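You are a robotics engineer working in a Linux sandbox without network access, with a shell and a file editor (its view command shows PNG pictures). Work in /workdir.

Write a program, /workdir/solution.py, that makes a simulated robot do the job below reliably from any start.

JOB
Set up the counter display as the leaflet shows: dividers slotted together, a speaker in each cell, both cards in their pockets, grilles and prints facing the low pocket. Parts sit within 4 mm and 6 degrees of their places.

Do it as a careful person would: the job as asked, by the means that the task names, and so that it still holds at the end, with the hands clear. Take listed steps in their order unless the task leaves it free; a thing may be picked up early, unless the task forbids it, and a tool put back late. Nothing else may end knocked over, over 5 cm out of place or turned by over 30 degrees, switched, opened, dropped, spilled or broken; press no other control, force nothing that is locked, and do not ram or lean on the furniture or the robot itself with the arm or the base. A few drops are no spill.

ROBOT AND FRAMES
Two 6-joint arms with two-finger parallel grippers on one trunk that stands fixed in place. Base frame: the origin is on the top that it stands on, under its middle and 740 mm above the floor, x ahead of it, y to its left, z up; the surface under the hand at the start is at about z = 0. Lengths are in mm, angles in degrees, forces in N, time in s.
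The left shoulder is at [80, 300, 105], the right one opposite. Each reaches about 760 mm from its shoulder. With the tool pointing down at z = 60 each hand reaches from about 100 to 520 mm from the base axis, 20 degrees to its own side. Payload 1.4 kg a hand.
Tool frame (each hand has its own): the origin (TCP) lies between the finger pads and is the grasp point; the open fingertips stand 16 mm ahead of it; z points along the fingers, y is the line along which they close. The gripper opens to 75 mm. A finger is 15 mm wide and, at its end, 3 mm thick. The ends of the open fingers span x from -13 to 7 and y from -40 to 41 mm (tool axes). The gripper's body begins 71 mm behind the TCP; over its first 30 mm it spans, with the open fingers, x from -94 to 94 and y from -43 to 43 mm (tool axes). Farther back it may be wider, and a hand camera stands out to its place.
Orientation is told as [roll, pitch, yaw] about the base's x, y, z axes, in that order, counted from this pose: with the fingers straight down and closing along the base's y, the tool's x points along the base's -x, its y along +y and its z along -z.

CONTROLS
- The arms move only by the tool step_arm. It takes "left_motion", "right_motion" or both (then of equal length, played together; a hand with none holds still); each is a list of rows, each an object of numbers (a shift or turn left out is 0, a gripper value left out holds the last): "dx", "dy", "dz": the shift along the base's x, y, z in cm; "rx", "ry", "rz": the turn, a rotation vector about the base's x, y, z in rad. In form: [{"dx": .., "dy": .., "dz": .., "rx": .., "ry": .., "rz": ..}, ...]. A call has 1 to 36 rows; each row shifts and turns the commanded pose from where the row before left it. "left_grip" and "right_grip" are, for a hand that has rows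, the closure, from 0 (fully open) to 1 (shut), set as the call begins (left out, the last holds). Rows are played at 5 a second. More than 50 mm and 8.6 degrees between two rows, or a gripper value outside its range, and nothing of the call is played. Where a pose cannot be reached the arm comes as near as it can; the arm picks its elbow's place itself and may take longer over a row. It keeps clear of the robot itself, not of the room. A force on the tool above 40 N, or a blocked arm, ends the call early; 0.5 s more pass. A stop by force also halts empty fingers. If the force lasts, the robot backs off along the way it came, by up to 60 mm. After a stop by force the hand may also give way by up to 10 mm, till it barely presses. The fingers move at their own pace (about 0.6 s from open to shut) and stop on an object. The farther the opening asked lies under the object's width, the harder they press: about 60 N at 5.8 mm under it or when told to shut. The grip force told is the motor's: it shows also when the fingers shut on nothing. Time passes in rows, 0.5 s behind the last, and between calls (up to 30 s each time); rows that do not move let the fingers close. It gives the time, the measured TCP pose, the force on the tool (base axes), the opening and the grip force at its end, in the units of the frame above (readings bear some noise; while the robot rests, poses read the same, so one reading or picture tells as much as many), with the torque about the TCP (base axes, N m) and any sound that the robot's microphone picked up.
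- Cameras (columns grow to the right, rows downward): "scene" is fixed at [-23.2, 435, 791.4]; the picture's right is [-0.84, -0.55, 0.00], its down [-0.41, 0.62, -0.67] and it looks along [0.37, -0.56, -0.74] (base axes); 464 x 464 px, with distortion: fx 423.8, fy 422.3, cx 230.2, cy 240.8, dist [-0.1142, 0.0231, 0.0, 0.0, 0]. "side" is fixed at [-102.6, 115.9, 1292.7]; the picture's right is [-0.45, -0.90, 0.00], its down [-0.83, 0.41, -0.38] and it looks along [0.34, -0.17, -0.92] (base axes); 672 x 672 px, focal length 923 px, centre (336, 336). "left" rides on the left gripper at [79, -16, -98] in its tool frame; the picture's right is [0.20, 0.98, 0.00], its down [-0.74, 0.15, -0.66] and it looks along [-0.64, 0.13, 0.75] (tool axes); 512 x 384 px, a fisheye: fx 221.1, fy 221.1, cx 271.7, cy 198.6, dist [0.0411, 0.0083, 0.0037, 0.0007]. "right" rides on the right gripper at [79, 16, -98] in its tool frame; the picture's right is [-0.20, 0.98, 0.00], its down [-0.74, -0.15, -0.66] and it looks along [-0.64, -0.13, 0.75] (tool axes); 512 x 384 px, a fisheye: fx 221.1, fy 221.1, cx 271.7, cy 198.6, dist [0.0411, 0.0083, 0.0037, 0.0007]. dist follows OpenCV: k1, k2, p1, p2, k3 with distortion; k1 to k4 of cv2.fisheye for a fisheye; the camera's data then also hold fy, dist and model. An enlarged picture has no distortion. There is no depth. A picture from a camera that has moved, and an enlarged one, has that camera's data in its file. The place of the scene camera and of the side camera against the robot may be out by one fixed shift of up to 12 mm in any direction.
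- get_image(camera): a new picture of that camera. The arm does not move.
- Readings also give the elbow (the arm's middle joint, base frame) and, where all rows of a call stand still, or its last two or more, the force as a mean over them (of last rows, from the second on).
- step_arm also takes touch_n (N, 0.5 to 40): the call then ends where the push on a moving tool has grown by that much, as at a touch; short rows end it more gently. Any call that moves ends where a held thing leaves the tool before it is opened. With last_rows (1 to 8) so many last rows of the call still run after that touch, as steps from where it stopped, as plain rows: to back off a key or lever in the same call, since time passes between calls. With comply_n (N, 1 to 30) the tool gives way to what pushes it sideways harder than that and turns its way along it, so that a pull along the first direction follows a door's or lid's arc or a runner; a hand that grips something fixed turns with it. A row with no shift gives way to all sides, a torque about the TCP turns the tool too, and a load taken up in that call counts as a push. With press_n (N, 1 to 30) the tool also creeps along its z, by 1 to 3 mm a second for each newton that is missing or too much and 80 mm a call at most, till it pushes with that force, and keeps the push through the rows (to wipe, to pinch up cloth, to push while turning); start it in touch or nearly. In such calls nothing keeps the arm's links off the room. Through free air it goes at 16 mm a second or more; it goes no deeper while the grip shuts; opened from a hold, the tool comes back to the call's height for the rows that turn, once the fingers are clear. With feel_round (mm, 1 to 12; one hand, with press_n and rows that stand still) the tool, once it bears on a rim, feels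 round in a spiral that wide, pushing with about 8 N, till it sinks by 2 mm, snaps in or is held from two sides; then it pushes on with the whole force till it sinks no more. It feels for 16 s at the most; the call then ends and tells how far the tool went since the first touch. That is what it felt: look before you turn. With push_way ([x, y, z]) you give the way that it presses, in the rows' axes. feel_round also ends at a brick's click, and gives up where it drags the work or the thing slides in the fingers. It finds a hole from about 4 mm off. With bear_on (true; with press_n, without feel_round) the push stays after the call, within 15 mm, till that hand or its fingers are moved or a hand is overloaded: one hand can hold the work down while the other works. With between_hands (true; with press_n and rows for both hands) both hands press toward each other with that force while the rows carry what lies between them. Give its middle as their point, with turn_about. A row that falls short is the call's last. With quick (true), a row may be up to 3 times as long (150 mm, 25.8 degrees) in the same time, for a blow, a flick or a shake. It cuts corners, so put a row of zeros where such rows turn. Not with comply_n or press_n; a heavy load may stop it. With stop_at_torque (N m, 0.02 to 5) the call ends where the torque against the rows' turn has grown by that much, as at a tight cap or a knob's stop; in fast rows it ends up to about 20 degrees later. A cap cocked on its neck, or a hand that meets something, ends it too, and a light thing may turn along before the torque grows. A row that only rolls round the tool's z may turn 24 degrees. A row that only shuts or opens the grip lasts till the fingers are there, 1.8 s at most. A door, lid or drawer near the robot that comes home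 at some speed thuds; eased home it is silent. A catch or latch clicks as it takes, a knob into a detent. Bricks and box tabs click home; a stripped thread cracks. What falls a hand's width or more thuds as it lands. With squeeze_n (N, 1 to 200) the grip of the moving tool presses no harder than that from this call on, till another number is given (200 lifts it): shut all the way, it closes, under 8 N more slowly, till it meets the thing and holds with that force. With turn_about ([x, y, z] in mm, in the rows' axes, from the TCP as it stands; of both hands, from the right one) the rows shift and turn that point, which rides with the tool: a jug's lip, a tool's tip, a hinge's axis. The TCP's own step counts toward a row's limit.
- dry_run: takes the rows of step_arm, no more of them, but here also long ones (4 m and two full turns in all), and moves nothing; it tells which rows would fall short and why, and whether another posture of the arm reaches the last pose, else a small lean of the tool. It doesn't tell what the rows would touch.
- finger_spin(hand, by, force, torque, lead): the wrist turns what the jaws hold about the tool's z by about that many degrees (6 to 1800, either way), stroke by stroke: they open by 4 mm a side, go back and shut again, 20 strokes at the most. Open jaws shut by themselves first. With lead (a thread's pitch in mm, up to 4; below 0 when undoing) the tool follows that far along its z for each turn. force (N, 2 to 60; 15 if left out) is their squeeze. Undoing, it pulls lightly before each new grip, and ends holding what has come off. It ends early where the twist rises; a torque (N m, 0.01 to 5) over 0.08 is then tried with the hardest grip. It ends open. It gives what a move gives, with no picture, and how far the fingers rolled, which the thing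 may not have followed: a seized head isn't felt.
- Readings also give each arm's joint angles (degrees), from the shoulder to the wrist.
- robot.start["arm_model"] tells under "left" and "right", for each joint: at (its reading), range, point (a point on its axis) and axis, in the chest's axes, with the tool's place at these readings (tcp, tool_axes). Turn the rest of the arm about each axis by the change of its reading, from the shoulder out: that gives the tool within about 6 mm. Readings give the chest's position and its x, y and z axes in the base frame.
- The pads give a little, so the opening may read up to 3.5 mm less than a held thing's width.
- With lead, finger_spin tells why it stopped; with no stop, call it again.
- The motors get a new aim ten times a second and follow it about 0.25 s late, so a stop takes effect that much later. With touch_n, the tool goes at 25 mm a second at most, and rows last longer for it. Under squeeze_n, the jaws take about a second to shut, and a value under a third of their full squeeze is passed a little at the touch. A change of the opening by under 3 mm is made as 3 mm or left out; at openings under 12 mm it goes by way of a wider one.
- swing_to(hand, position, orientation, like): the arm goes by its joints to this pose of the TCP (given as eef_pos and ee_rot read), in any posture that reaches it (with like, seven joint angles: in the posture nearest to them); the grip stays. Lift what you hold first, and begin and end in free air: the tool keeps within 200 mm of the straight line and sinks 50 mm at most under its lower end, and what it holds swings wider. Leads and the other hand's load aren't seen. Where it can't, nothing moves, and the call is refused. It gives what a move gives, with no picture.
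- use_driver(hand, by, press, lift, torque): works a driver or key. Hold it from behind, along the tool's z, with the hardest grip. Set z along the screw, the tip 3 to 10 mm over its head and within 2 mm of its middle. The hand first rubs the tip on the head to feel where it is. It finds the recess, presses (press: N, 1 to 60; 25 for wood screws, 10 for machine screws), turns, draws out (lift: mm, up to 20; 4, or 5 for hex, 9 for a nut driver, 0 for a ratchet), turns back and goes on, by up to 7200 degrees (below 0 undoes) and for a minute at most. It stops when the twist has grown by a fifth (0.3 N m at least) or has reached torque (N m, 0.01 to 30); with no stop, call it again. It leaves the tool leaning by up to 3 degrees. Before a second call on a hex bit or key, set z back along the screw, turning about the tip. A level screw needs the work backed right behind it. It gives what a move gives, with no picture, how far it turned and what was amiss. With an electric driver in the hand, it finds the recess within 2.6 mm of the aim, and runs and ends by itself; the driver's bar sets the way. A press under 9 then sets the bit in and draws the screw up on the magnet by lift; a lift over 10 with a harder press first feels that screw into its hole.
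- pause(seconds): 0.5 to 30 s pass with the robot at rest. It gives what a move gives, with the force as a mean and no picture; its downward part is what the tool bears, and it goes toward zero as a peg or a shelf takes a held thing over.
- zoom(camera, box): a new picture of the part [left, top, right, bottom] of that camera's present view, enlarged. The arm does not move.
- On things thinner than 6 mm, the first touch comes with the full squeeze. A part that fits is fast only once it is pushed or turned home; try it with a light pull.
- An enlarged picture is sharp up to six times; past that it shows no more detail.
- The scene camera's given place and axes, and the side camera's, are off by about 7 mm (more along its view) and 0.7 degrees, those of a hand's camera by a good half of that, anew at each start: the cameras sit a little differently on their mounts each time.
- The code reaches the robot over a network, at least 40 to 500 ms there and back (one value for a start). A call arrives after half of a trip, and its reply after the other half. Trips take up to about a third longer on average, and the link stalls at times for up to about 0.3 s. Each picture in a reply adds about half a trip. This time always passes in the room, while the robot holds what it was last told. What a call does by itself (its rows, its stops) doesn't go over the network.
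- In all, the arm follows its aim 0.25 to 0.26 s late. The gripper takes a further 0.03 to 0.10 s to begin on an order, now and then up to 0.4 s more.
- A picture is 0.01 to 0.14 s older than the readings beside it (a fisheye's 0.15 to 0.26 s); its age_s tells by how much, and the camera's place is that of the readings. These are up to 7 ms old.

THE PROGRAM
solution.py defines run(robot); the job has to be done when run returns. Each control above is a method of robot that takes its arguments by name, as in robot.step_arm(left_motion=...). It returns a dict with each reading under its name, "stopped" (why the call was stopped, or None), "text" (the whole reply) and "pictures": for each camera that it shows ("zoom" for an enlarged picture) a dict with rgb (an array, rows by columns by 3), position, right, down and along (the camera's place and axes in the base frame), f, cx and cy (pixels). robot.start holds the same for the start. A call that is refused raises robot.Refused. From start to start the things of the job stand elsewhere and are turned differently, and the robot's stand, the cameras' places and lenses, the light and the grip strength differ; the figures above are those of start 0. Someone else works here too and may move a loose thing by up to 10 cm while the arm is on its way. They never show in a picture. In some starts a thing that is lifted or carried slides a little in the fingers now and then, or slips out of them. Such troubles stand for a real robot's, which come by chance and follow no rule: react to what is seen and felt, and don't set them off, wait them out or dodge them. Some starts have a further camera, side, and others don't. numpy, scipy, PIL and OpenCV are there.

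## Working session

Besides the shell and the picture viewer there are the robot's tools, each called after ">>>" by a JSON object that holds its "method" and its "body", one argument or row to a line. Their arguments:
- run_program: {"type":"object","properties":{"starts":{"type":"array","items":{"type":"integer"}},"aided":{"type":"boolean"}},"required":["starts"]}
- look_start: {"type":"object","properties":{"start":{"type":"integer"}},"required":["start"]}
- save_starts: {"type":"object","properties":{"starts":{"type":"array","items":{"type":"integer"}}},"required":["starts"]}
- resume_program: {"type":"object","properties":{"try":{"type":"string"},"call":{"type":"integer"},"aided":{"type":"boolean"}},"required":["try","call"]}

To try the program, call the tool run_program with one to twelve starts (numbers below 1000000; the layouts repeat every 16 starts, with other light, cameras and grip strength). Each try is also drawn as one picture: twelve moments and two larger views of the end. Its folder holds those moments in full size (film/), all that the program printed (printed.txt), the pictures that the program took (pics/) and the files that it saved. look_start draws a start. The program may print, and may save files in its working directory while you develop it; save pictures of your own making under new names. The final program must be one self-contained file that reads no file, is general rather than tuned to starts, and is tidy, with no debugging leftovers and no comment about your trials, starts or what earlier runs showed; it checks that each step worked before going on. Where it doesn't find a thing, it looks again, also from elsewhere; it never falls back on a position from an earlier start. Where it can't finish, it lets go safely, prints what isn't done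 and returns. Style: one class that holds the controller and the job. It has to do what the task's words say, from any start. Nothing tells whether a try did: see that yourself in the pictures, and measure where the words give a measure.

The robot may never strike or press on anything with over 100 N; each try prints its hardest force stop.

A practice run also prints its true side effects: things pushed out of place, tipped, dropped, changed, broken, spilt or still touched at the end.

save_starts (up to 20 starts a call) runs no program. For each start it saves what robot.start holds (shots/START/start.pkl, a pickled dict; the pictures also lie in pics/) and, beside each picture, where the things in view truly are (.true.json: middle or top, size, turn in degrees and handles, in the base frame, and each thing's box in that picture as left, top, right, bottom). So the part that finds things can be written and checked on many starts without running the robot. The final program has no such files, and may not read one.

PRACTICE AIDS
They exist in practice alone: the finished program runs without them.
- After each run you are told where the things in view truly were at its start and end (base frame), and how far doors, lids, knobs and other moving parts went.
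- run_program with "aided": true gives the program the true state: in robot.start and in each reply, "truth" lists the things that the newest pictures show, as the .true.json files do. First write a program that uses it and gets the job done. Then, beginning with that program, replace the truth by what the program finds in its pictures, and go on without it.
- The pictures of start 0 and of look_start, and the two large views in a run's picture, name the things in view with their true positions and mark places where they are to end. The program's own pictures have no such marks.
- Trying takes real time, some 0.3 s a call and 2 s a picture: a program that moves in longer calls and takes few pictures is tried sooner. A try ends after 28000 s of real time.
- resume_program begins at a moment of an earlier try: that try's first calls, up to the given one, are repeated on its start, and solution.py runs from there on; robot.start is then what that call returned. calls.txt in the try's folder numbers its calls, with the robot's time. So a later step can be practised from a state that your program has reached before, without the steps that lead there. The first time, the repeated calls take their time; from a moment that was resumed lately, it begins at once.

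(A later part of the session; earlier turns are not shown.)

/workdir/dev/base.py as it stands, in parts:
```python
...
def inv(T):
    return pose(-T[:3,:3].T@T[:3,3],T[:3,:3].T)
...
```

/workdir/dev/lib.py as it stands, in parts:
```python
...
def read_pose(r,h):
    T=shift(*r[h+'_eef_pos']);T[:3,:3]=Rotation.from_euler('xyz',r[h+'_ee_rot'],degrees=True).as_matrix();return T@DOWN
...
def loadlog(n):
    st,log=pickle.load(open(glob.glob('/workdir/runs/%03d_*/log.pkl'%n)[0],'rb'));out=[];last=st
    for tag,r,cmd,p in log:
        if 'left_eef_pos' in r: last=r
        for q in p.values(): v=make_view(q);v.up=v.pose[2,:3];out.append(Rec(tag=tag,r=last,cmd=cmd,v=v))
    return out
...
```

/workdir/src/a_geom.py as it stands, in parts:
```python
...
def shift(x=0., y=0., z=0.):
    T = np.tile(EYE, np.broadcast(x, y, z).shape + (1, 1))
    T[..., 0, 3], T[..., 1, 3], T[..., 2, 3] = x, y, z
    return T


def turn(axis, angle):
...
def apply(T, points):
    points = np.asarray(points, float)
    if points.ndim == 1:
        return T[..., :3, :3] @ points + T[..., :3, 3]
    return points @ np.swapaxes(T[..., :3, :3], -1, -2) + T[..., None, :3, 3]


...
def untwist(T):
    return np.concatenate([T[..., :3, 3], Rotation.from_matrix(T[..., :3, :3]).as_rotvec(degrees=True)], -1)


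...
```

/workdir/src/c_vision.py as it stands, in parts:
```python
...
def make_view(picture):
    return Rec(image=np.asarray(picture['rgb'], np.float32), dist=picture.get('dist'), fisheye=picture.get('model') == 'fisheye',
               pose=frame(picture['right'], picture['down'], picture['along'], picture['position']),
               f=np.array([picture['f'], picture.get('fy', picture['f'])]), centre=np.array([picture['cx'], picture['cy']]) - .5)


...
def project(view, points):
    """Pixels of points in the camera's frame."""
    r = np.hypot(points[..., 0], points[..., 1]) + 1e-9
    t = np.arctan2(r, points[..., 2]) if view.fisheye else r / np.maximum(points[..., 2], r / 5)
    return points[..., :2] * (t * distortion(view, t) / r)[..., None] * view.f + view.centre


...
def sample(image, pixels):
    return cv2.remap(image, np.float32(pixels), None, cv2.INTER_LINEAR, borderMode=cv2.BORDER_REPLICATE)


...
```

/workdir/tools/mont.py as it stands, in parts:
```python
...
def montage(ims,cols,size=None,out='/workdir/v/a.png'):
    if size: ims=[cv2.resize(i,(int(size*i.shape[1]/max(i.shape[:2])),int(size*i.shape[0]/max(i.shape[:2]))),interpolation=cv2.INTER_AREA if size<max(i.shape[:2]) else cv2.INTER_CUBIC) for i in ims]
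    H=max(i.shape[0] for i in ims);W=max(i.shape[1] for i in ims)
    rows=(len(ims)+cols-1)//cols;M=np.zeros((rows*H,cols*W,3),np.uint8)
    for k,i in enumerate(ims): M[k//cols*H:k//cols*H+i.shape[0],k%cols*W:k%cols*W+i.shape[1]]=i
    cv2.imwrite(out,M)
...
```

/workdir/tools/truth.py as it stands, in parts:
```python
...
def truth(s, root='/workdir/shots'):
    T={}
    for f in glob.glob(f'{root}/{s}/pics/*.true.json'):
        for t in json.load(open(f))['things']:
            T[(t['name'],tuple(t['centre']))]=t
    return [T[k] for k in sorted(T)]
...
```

View /workdir/start0/pics/000_scene.png

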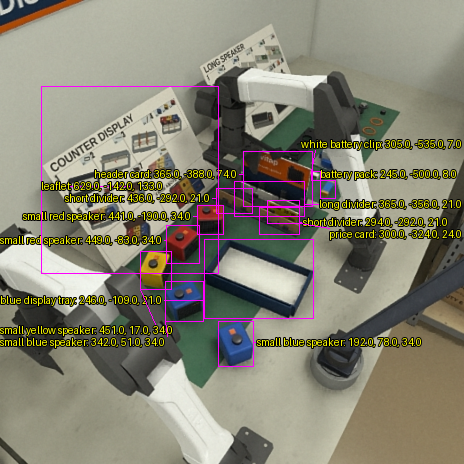

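View /workdir/start0/pics/000_side.png

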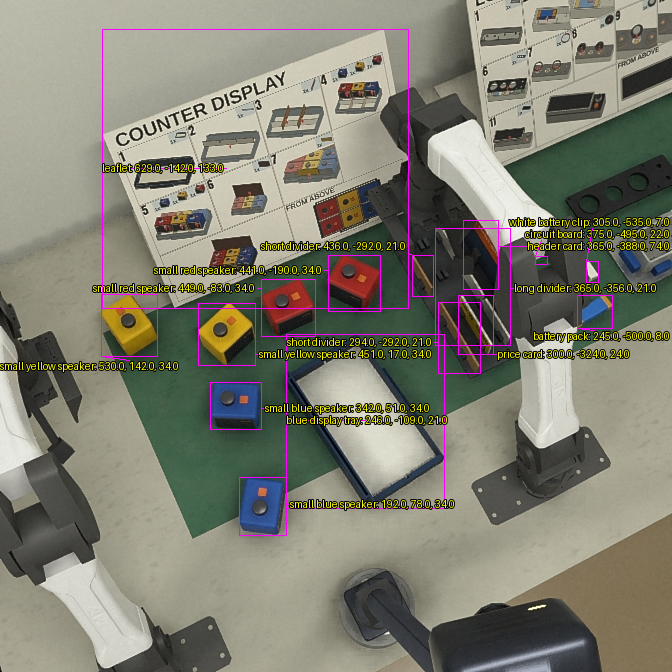

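```bash
cd /workdir; python3 tools/truth.py 0; cat tools/truth.py tools/mont.py; ls runs runs/*006*; cat dev/exp1.py dev/run5.py dev/an3.py; cat shots/0/pics/000_scene.true.json | head -c 2500
```

```text
--- 0
  battery pack               [245.0, -500.0, 8.0] [64.0, 22.0, 16.0] -86.0 0 [0.0, 16.0] 
  blue display tray          [246.0, -109.0, 21.0] [227.0, 136.0, 42.0] 6.0 0 [0.0, 42.0] 
  circuit board              [375.0, -495.0, 22.0] [82.0, 44.0, 44.0] -93.0 0 [0.0, 44.0] 
  header card                [365.0, -388.0, 74.0] [200.0, 3.0, 135.0] -180.0 0 [6.0, 141.0] 
  leaflet                    [629.0, -142.0, 133.0] [420.0, 193.0, 265.0] -91.0 0 [0.0, 265.0] 
  long divider               [365.0, -356.0, 21.0] [220.0, 3.0, 30.0] -180.0 0 [6.0, 36.0] 
  price card                 [300.0, -324.0, 24.0] [90.0, 3.0, 36.0] -180.0 0 [6.0, 42.0] 
  short divider              [294.0, -292.0, 21.0] [115.0, 3.0, 30.0] -180.0 0 [6.0, 36.0] 
  short divider              [436.0, -292.0, 21.0] [115.0, 3.0, 30.0] -180.0 0 [6.0, 36.0] 
  small blue speaker         [192.0, 78.0, 34.0] [66.0, 54.0, 67.0] -34.0 0 [0.0, 67.0] 
  small blue speaker         [342.0, 51.0, 34.0] [66.0, 54.0, 67.0] -119.0 0 [0.0, 67.0] 
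  small red speaker          [441.0, -190.0, 34.0] [66.0, 54.0, 67.0] -144.0 0 [0.0, 67.0] 
  small red speaker          [449.0, -83.0, 34.0] [66.0, 54.0, 67.0] -91.0 0 [0.0, 67.0] 
  small yellow speaker       [451.0, 17.0, 34.0] [66.0, 54.0, 67.0] -70.0 0 [0.0, 67.0] 
  small yellow speaker       [530.0, 142.0, 34.0] [66.0, 54.0, 67.0] 10.0 0 [0.0, 67.0] 
  white battery clip         [305.0, -535.0, 7.0] [14.0, 29.0, 13.0] -90.0 0 [0.0, 13.0] 
import json,glob,sys
def truth(s, root='/workdir/shots'):
    T={}
    for f in glob.glob(f'{root}/{s}/pics/*.true.json'):
        for t in json.load(open(f))['things']:
            T[(t['name'],tuple(t['centre']))]=t
    return [T[k] for k in sorted(T)]
if __name__=='__main__':
    for s in sys.argv[1:]:
        print('---',s)
        for t in truth(s):
            print('  %-26s'%t['name'],t['centre'],t['size'],t['yaw'],t['tilt'],t['foot_top_z'],{k:v for k,v in t.items() if k not in('name','centre','size','yaw','tilt','foot_top_z','box')} or '')
import sys,cv2,numpy as np,pickle,glob
def montage(ims,cols,size=None,out='/workdir/v/a.png'):
    if size: ims=[cv2.resize(i,(int(size*i.shape[1]/max(i.shape[:2])),int(size*i.shape[0]/max(i.shape[:2]))),interpolation=cv2.INTER_AREA if size<max(i.shape[:2]) else cv2.INTER_CUBIC) for i in ims]
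    H=max(i.shape[0] for i in ims);W=max(i.shape[1] for i in ims)
    rows=(len(ims)+cols-1)//cols;M=np.zeros((rows*H,cols*W,3),np.uint8)
    for k,i in enumerate(ims): M[k//cols*H:k//cols*H+i.shape[0],k%cols*W:k%cols*W+i.shape[1]]=i
    cv2.imwrite(out,M)
def bright(i,g=0.6): return (255*(i/255.)**g).astype(np.uint8)
if __name__=='__main__':
    d=glob.glob('/workdir/runs/%03d_*'%int(sys.argv[1]))[0];cols=int(sys.argv[2]);size=int(sys.argv[3]);g=float(sys.argv[4])
    ims=[]
    for n in sys.argv[5:]:
        f=(glob.glob(d+'/pics/%03d_*.png'%int(n)) if n.isdigit() else glob.glob(d+'/'+n))
        for ff in sorted(f):
            i=bright(cv2.imread(ff),g);cv2.putText(i,ff.split('/')[-1][:-4],(3,16),0,0.55,(0,0,255),1);ims.append(i)
    montage(ims,cols,size)
runs:
002_start9
004_start9
005_start9
006_start3
007_start0
008_start0
009_start0
010_start0

runs/006_start3:
calls.txt
film
film.png
log.pkl
pics
printed.txt
solution.py
class X:
    def __init__(s,robot):
        s.r=robot; s.last=robot.start; s.cmd={h:read_pose(robot.start,h) for h in SIGN}; s.log=[]; s.n=0
    def rec(s,r,tag):
        s.last=r if 'left_eef_pos' in r else s.last
        s.log.append((tag,{k:v for k,v in r.items() if k!='pictures'},{h:s.cmd[h].copy() for h in SIGN},r['pictures']))
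        return r
    def rows(s,h,Ts):
        out=[];c=s.cmd[h]
        for T in Ts:
            d=np.round((T[:3,3]-c[:3,3])/10,2);w=np.round(rv(T[:3,:3]@c[:3,:3].T),4);c=pose(c[:3,3]+d*10,Rot.from_rotvec(w).as_matrix()@c[:3,:3])
            out.append(dict(zip(('dx','dy','dz','rx','ry','rz'),map(float,list(d)+list(w)))))
        s.cmd[h]=c
        return out
    def go(s,h,T,step=30,hold=1,joint=True,show=True,**kw):
        a=s.cmd[h]
        n=int(np.ceil(max(1e-3,np.linalg.norm(T[:3,3]-a[:3,3])/step,np.degrees(np.linalg.norm(rv(T[:3,:3]@a[:3,:3].T)))/6.5)))
        if joint:
            qa,qb=ik(h,a),ik(h,T); Ts=[fk(h,qa+(qb-qa)*(i+1)/n) for i in range(n)]
        else:
            w=rv(T[:3,:3]@a[:3,:3].T);Ts=[pose(a[:3,3]+(T[:3,3]-a[:3,3])*(i+1)/n,Rot.from_rotvec(w*(i+1)/n).as_matrix()@a[:3,:3]) for i in range(n)]
        Ts+=[T]*hold
        while Ts:
            r=s.rec(s.r.step_arm(**{h+'_motion':s.rows(h,Ts[:36])},**kw),'go '+h);Ts=Ts[36:]
        if show: s.show(h)
        return r
    def show(s,h):
        r=s.last;M=read_pose(r,h);T=s.cmd[h]
        print('%.1f'%r['clock'],h[0],'cmd',T[:3,3],'err',M[:3,3]-T[:3,3],np.degrees(rv(M[:3,:3]@T[:3,:3].T)),'dq',ik(h,M)-ik(h,T),'F',r[h+'_wrist_force'],r['stopped'] or '',[k for k in r if 'reach' in k] or '')
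    def zoom(s,cam,box,tag=''):
        return s.rec(s.r.zoom(camera=cam,box=[int(b) for b in box]),'zoom %s %s'%(cam,tag))['pictures']['zoom']
    def img(s,cam,tag=''):
        return s.rec(s.r.get_image(camera=cam),'img %s %s'%(cam,tag))['pictures'][cam]
    def zoomat(s,cam,p,size,tag=''):
        c=s.r.start['pictures'][cam];d=np.array(p)-c['position']
        u=c['f']*d@c['right']/(d@c['along'])+c['cx'];v=c['f']*d@c['down']/(d@c['along'])+c['cy'];k=c['f']*size/2/(d@c['along'])
        W=c['rgb'].shape[0];k=min(k,W/2);u,v=np.clip([u,v],k,W-k)
        return s.zoom(cam,[u-k,v-k,u+k,v+k],tag)
    def save(s): pickle.dump((s.r.start,s.log),open('log.pkl','wb'))
def run(robot):
    x=X(robot);h='right';rng=np.random.default_rng(0);band=np.array([.2,.55,.45,.3,.3,.3])
    def play(qs,tag,**kw): return x.rec(robot.step_arm(right_motion=x.rows(h,[fk(h,q) for q in qs]),**kw),tag)
    def err(T):
        M=read_pose(x.last,h);return np.r_[M[:3,3]-T[:3,3],np.degrees(rv(M[:3,:3]@T[:3,:3].T))]
    def qm(): return ik(h,read_pose(x.last,h))
    try:
        x.go(h,tool((330,-250,200),10,20),show=False)
        T0=tool((300,-50,90),10,0);x.go(h,T0,hold=0)
        pre=np.array([1,0,0,0,1.5,1.5])
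        for name,n in (('fast',2),('mid',5),('slow',14)):
            E=[]
            for k in range(14):
                T=pose(rng.uniform(-.5,.5,3))@T0;up=lambda z:ik(h,pose((0,0,z))@T)
                play([up(25)-pre]*2+[up(12)]+[up(12-12*(i+1)/n) for i in range(n)],name);E.append(err(T))
            print(name,np.mean(E,0),np.std(E,0))
        for name in ('integral','band','kick','buzz'):
            E=[]
            for k in range(7):
                T=pose(rng.uniform(-3,3,3),rot('z',rng.uniform(-.3,.3)))@T0;t=ik(h,T);x.go(h,pose((0,0,20))@T,show=False,hold=0);x.go(h,T,show=False,hold=0);row=[]
                for i in range(8):
                    e=t-qm();s=np.sign(e)*(np.abs(e)>.07);c=ik(h,x.cmd[h])
                    if name=='integral': play([c+e],name)
                    if name=='band': play([t+s*band],name)
                    if name=='kick': play([t+s*band*1.4,t+s*band*.5],name)
                    if name=='buzz':
                        c=t if i==0 else c+.6*e
                        play([c+(-1)**j*band*(2-j*.15) for j in range(10)]+[c],name)
                    row.append(err(T))
                E.append(row)
            E=np.array(E);print(name,'xy',np.sqrt((E[...,:2]**2).mean((0,2))),'z',np.sqrt((E[...,2]**2).mean(0)),'rot',np.sqrt((E[...,3:]**2).mean((0,2))))
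    finally: x.save()
exec(open('/workdir/dev/base.py').read());exec(open('/workdir/dev/vis.py').read())
from scipy.optimize import least_squares
out=pickle.load(open('/workdir/v/arm3.pkl','rb'))
def frames(h,q):
    s=SIGN[h];T=[pose((60,-300*s,105),rot('z',s*q[0]))];T.append(T[-1]@pose((20,0,0),rot('y',q[1])));T.append(T[-1]@pose((0,0,264),rot('y',q[2]-90)));T.append(T[-1]@pose((245,0,60),rot('y',q[3]-90)))
    T.append(T[-1]@pose((0,0,-74),rot('x',-s*(q[4]-90))));T.append(T[-1]@pose((0,0,0),rot('z',-s*q[5])))
    ax=[T[0][:3,2]*s,T[1][:3,1],T[2][:3,1],T[3][:3,1],-s*T[4][:3,0],-s*T[5][:3,2]];return T,ax
def grav(h,q):
    T,ax=frames(h,q);m=[0,1.2,1.0,.45,.4,.6];c=[(0,0,0),(0,0,130),(130,0,50),(10,0,-55),(0,0,-30),(0,0,-80)]
    return np.array([sum(ax[i]@np.cross(apply(T[j],np.array(c[j]))-T[i][:3,3],[0,0,-9.8e-3*m[j]]) for j in range(i,6)) for i in range(6)])
for h in SIGN:
    O=[o for o in out if o[0]==h and o[6]<.5]
    for mode in range(4):
        def res(x):
            R=[]
            for _,q,qc,Tr,Cr,C,*_ in O:
                q=ik(h,inv(inv(Tr)@Cr@np.eye(4)@inv(Cr))@np.eye(4)) if 0 else ik(h,Tr)
                dq=x[:6]+(mode>0)*x[18:24]*grav(h,q)+(mode>1)*x[24:30]*np.tanh((qc-q)/.15)+(mode>2)*x[30:36]*np.tanh(grav(h,q)/.03)
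                Cm=twist(x[12:18]*[1,1,1,.01745,.01745,.01745])@fk(h,q+dq)@inv(Tr)@Cr@twist(x[6:12]*[1,1,1,.01745,.01745,.01745])
                X=inv(Cr)@Tr;e=untwist(inv(Cm@X)@C@X);R.append(e*[1,1,1,57.3*3,57.3*3,57.3*3])
            return np.r_[np.ravel(R),x*np.r_[[.1]*6,[.3]*3,[2]*3,[1,1,3,10,10,2],[.3]*6,[.5]*12]]
        o=least_squares(res,np.zeros(36),loss='soft_l1');e=o.fun[:-36].reshape(-1,6)/[1,1,1,3,3,3]
        print(h,mode,len(O),'rms',e.std(0),'\n  off',o.x[:6],'he',o.x[6:12],'base',o.x[12:18],'\n  comp',o.x[18:24],'bl',o.x[24:30],'gbl',o.x[30:])
{"time_s": 0.0, "things": [{"name": "blue display tray", "centre": [246.0, -109.0, 21.0], "size": [227.0, 136.0, 42.0], "yaw": 6.0, "tilt": 0, "foot_top_z": [0.0, 42.0], "box": [204, 239, 313, 318]}, {"name": "long divider", "centre": [365.0, -356.0, 21.0], "size": [220.0, 3.0, 30.0], "yaw": -180.0, "tilt": 0, "foot_top_z": [6.0, 36.0], "box": [234, 181, 304, 216]}, {"name": "short divider", "centre": [436.0, -292.0, 21.0], "size": [115.0, 3.0, 30.0], "yaw": -180.0, "tilt": 0, "foot_top_z": [6.0, 36.0], "box": [216, 188, 252, 213]}, {"name": "short divider", "centre": [294.0, -292.0, 21.0], "size": [115.0, 3.0, 30.0], "yaw": -180.0, "tilt": 0, "foot_top_z": [6.0, 36.0], "box": [259, 207, 299, 234]}, {"name": "small red speaker", "centre": [441.0, -190.0, 34.0], "size": [66.0, 54.0, 67.0], "yaw": -144.0, "tilt": 0, "foot_top_z": [0.0, 67.0], "box": [197, 205, 223, 234]}, {"name": "small red speaker", "centre": [449.0, -83.0, 34.0], "size": [66.0, 54.0, 67.0], "yaw": -91.0, "tilt": 0, "foot_top_z": [0.0, 67.0], "box": [166, 225, 199, 263]}, {"name": "small yellow speaker", "centre": [530.0, 142.0, 34.0], "size": [66.0, 54.0, 67.0], "yaw": 10.0, "tilt": 0, "foot_top_z": [0.0, 67.0]}, {"name": "small yellow speaker",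 "centre": [451.0, 17.0, 34.0], "size": [66.0, 54.0, 67.0], "yaw": -70.0, "tilt": 0, "foot_top_z": [0.0, 67.0], "box": [140, 251, 171, 289]}, {"name": "small blue speaker", "centre": [192.0, 78.0, 34.0], "size": [66.0, 54.0, 67.0], "yaw": -34.0, "tilt": 0, "foot_top_z": [0.0, 67.0], "box": [218, 321, 253, 366]}, {"name": "small blue speaker", "centre": [342.0, 51.0, 34.0], "size": [66.0, 54.0, 67.0], "yaw": -119.0, "tilt": 0, "foot_top_z": [0.0, 67.0], "box": [165, 281, 203, 321]}, {"name": "header card", "centre": [365.0, -388.0, 74.0], "size": [200.0, 3.0, 135.0], "yaw": -180.0, "tilt": 0, "foot_top_z": [6.0, 141.0], "box": [243, 151, 312, 206]}, {"name": "price card", "centre": [300.0, -324.0, 24.0], "size": [90.0, 3.0, 36.0], "yaw": -180.0, "tilt": 0, "foot_top_z": [6.0, 42.0], "box": [267, 200, 299, 223]}, {"name": "circuit board", "centre": [375.0, -495.0, 22.0], "size": [82.0, 44.0, 44.0], "yaw": -93.0, "tilt": 0, "foot_top_z": [0.0, 44.0]}, {"name": "leaflet", "centre": [629.0, -142.0, 133.0], "size": [420.0, 193.0, 265.0], "yaw": -91.0, "tilt": 0, "foot_top_z": [0.0, 265.0], "box": [41, 86, 218, 273]}, {"name": "battery pack", "centre": [245.0, -500.0, 8.0], "size": [64.0, 22.0, 16.0], "yaw": -86.0, "tilt": 0, "foot_top_z": [0.0, 16.0], "b
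```

```bash
cd /workdir; df -h . | tail -1; ls runs/006_start3/pics | head -14 | tr '\n' ' '; head -5 runs/006_start3/calls.txt | cut -c1-200; python3 - <<'E'
exec(open('/workdir/dev/lib.py').read())
st,log=pickle.load(open('runs/006_start3/log.pkl','rb'))
for tag,r,cmd,p in log[:6]:
    if p: print(tag,r,{k:(v if k!='rgb' else v.shape) for k,v in list(p.values())[0].items()});break
print([ (k,v) for k,v in log[0][1].items() if k!='text'])
from truth import truth
ims=[]
for s in list(range(32))+[1032,20033,300034,400035]:
    S=pickle.load(open('shots/%d/start.pkl'%s,'rb'));cam='side' if 'side' in S['pictures'] else 'scene';v=make_view(S['pictures'][cam])
    t=[t for t in truth(s) if t['name']=='leaflet'];t=min(t,key=lambda t:abs(t['centre'][1]))
    T=shift(*t['centre'])@turn('z',t['yaw'])@shift(0,-96.5,-133)@turn('x',-29)
    g=np.stack(np.meshgrid(np.linspace(-210,210,180),[0],np.linspace(301,0,130),indexing='ij'),-1)[:,0].transpose(1,0,2)
    ims.append(sample(v.image,project(v,apply(inv(v.pose)@T,g.reshape(-1,3))).reshape(130,180,2)).astype(np.uint8)[:,:,::-1])
montage(ims,6)
E
```

```text
/dev/vda        252G  2.0G   80G   3% /
000_left.json 000_left.png 000_right.json 000_right.png 000_scene.json 000_scene.png 000_side.json 000_side.png 005_zoom.json 005_zoom.png 006_zoom.json 006_zoom.png 008_zoom.json 008_zoom.png 1 1.6 s step_arm
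2 3.4 s step_arm
3 5.3 s step_arm
4 5.4 s zoom
5 5.5 s zoom
zoom scene hand {'stopped': None, 'text': '2.01 times; it has an f, cx and cy of its own', '2.01 times; it has an f, cx and cy of its own': ''} {'position': array([354.8, 834. , 599.6]), 'right': array([-0.99,  0.17,  0.  ]), 'down': array([ 0.1 ,  0.58, -0.81]), 'along': array([-0.14, -0.8 , -0.59]), 'f': 950.0, 'cx': 368.0, 'cy': 280.6, 'age_s': 0.029, 'rgb': (464, 464, 3)}
[('stopped', None), ('clock', 1.6), ('left_eef_pos', [379.3, 298.6, 198.5]), ('left_ee_rot', [-0.2, -19.3, 0.0]), ('left_wrist_force', [3.5, -1.4, 3.4]), ('left_torque', [-0.03, 0.04, 0.04]), ('left_grip_width', 74.9), ('left_grasp_force', 0.0), ('left_joint angles', [0.1, 4.2, 0.0, 83.1, 73.4, 89.8, 0.1]), ('left_elbow', [99.0, 300.0, 368.1]), ('right_eef_pos', [398.8, -296.1, 126.8]), ('right_ee_rot', [0.2, 1.2, -0.4]), ('right_wrist_force', [-1.0, -0.3, -0.7]), ('right_torque', [0.01, 0.02, 0.0]), ('right_grip_width', 74.9), ('right_grasp_force', 0.1), ('right_joint angles', [0.5, 26.3, 0.0, 71.9, 83.0, 89.8, 0.8]), ('right_elbow', [197.2, -299.1, 342.1]), ("left joints allow a turn about the tool's z of", [120.0, -120.0]), ('chest position', [0.1, -0.0, 105.0]), ('chest axes', [[1.0, 0.0, 0.0], [0.0, 1.0, 0.0], [0.0, 0.0, 1.0]])]Traceback (most recent call last):
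  File "<stdin>", line 10, in <module>
ValueError: min() iterable argument is empty
```

View /workdir/v/a.png

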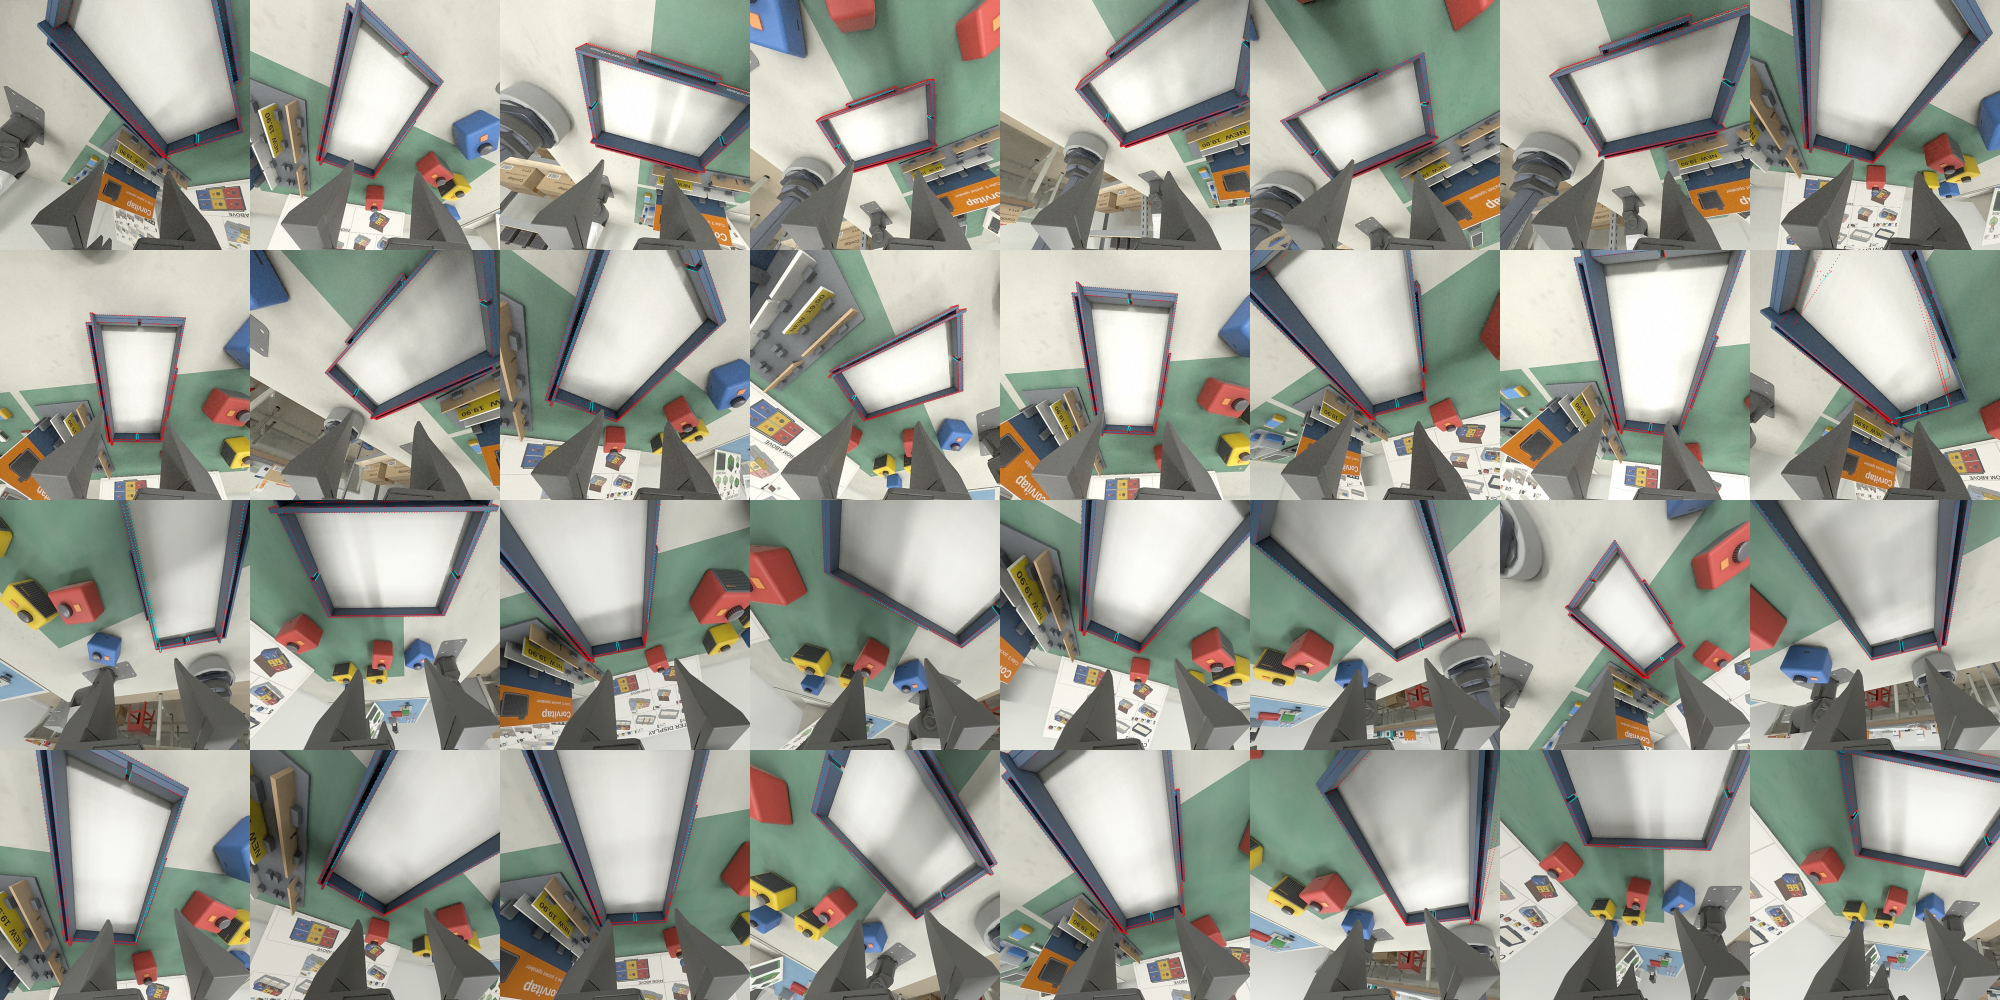

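```bash
cd /workdir; python3 - <<'E'
exec(open('/workdir/dev/lib.py').read())
L=loadlog(6)
for o in [o for o in L if o.tag.startswith('zoom right')][:3]+[o for o in L if o.tag.startswith('img right')][:1]:
    print(o.tag,untwist(inv(read_pose(o.r,'right'))@o.v.pose),o.v.f,o.v.centre,o.v.image.shape)
st,log=pickle.load(open('runs/006_start3/log.pkl','rb'))
print(repr(st['pictures']['right']['right'].tolist()),st['pictures']['right']['position'].tolist(),st['right_eef_pos'],untwist(inv(read_pose(st,'right'))@make_view(st['pictures']['right']).pose))
from truth import truth
ims=[]
for s in list(range(32))+[1032,20033,300034,400035]:
    S=pickle.load(open('shots/%d/start.pkl'%s,'rb'));cam='side' if 'side' in S['pictures'] else 'scene';v=make_view(S['pictures'][cam])
    t=[t for t in truth(s) if t['name']=='leaflet']
    if not t: print(s,'none');continue
    t=min(t,key=lambda t:abs(t['centre'][1]))
    T=shift(*t['centre'])@turn('z',t['yaw'])@shift(0,-96.5,-133)@turn('x',-29)
    g=np.stack(np.meshgrid(np.linspace(-210,210,180),[0],np.linspace(301,0,130),indexing='ij'),-1)[:,0].transpose(1,0,2)
    ims.append(sample(v.image,project(v,apply(inv(v.pose)@T,g.reshape(-1,3))).reshape(130,180,2)).astype(np.uint8)[:,:,::-1])
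montage(ims,6)
E
```

```text
zoom right tray [ 78.33  15.91 -97.93 -29.59 -36.14  96.76] [237.5 237.5] [283.5 360.2] (512, 512, 3)
zoom right tray [ 78.02  16.68 -98.01 -29.51 -36.15  96.79] [237.5 237.5] [283.5 360.2] (512, 512, 3)
zoom right tray [ 78.75  16.15 -98.19 -29.58 -36.16  96.73] [237.5 237.5] [283.5 360.2] (512, 512, 3)
[0.2084, 0.978, -0.0016] [322.2, -279.4, 226.4] [398.8, -296.2, 126.8] [ 78.78  16.61 -97.91 -29.45 -36.21  96.74]
3 none
4 none
9 none
11 none
19 none
25 none
27 none
400035 none
```

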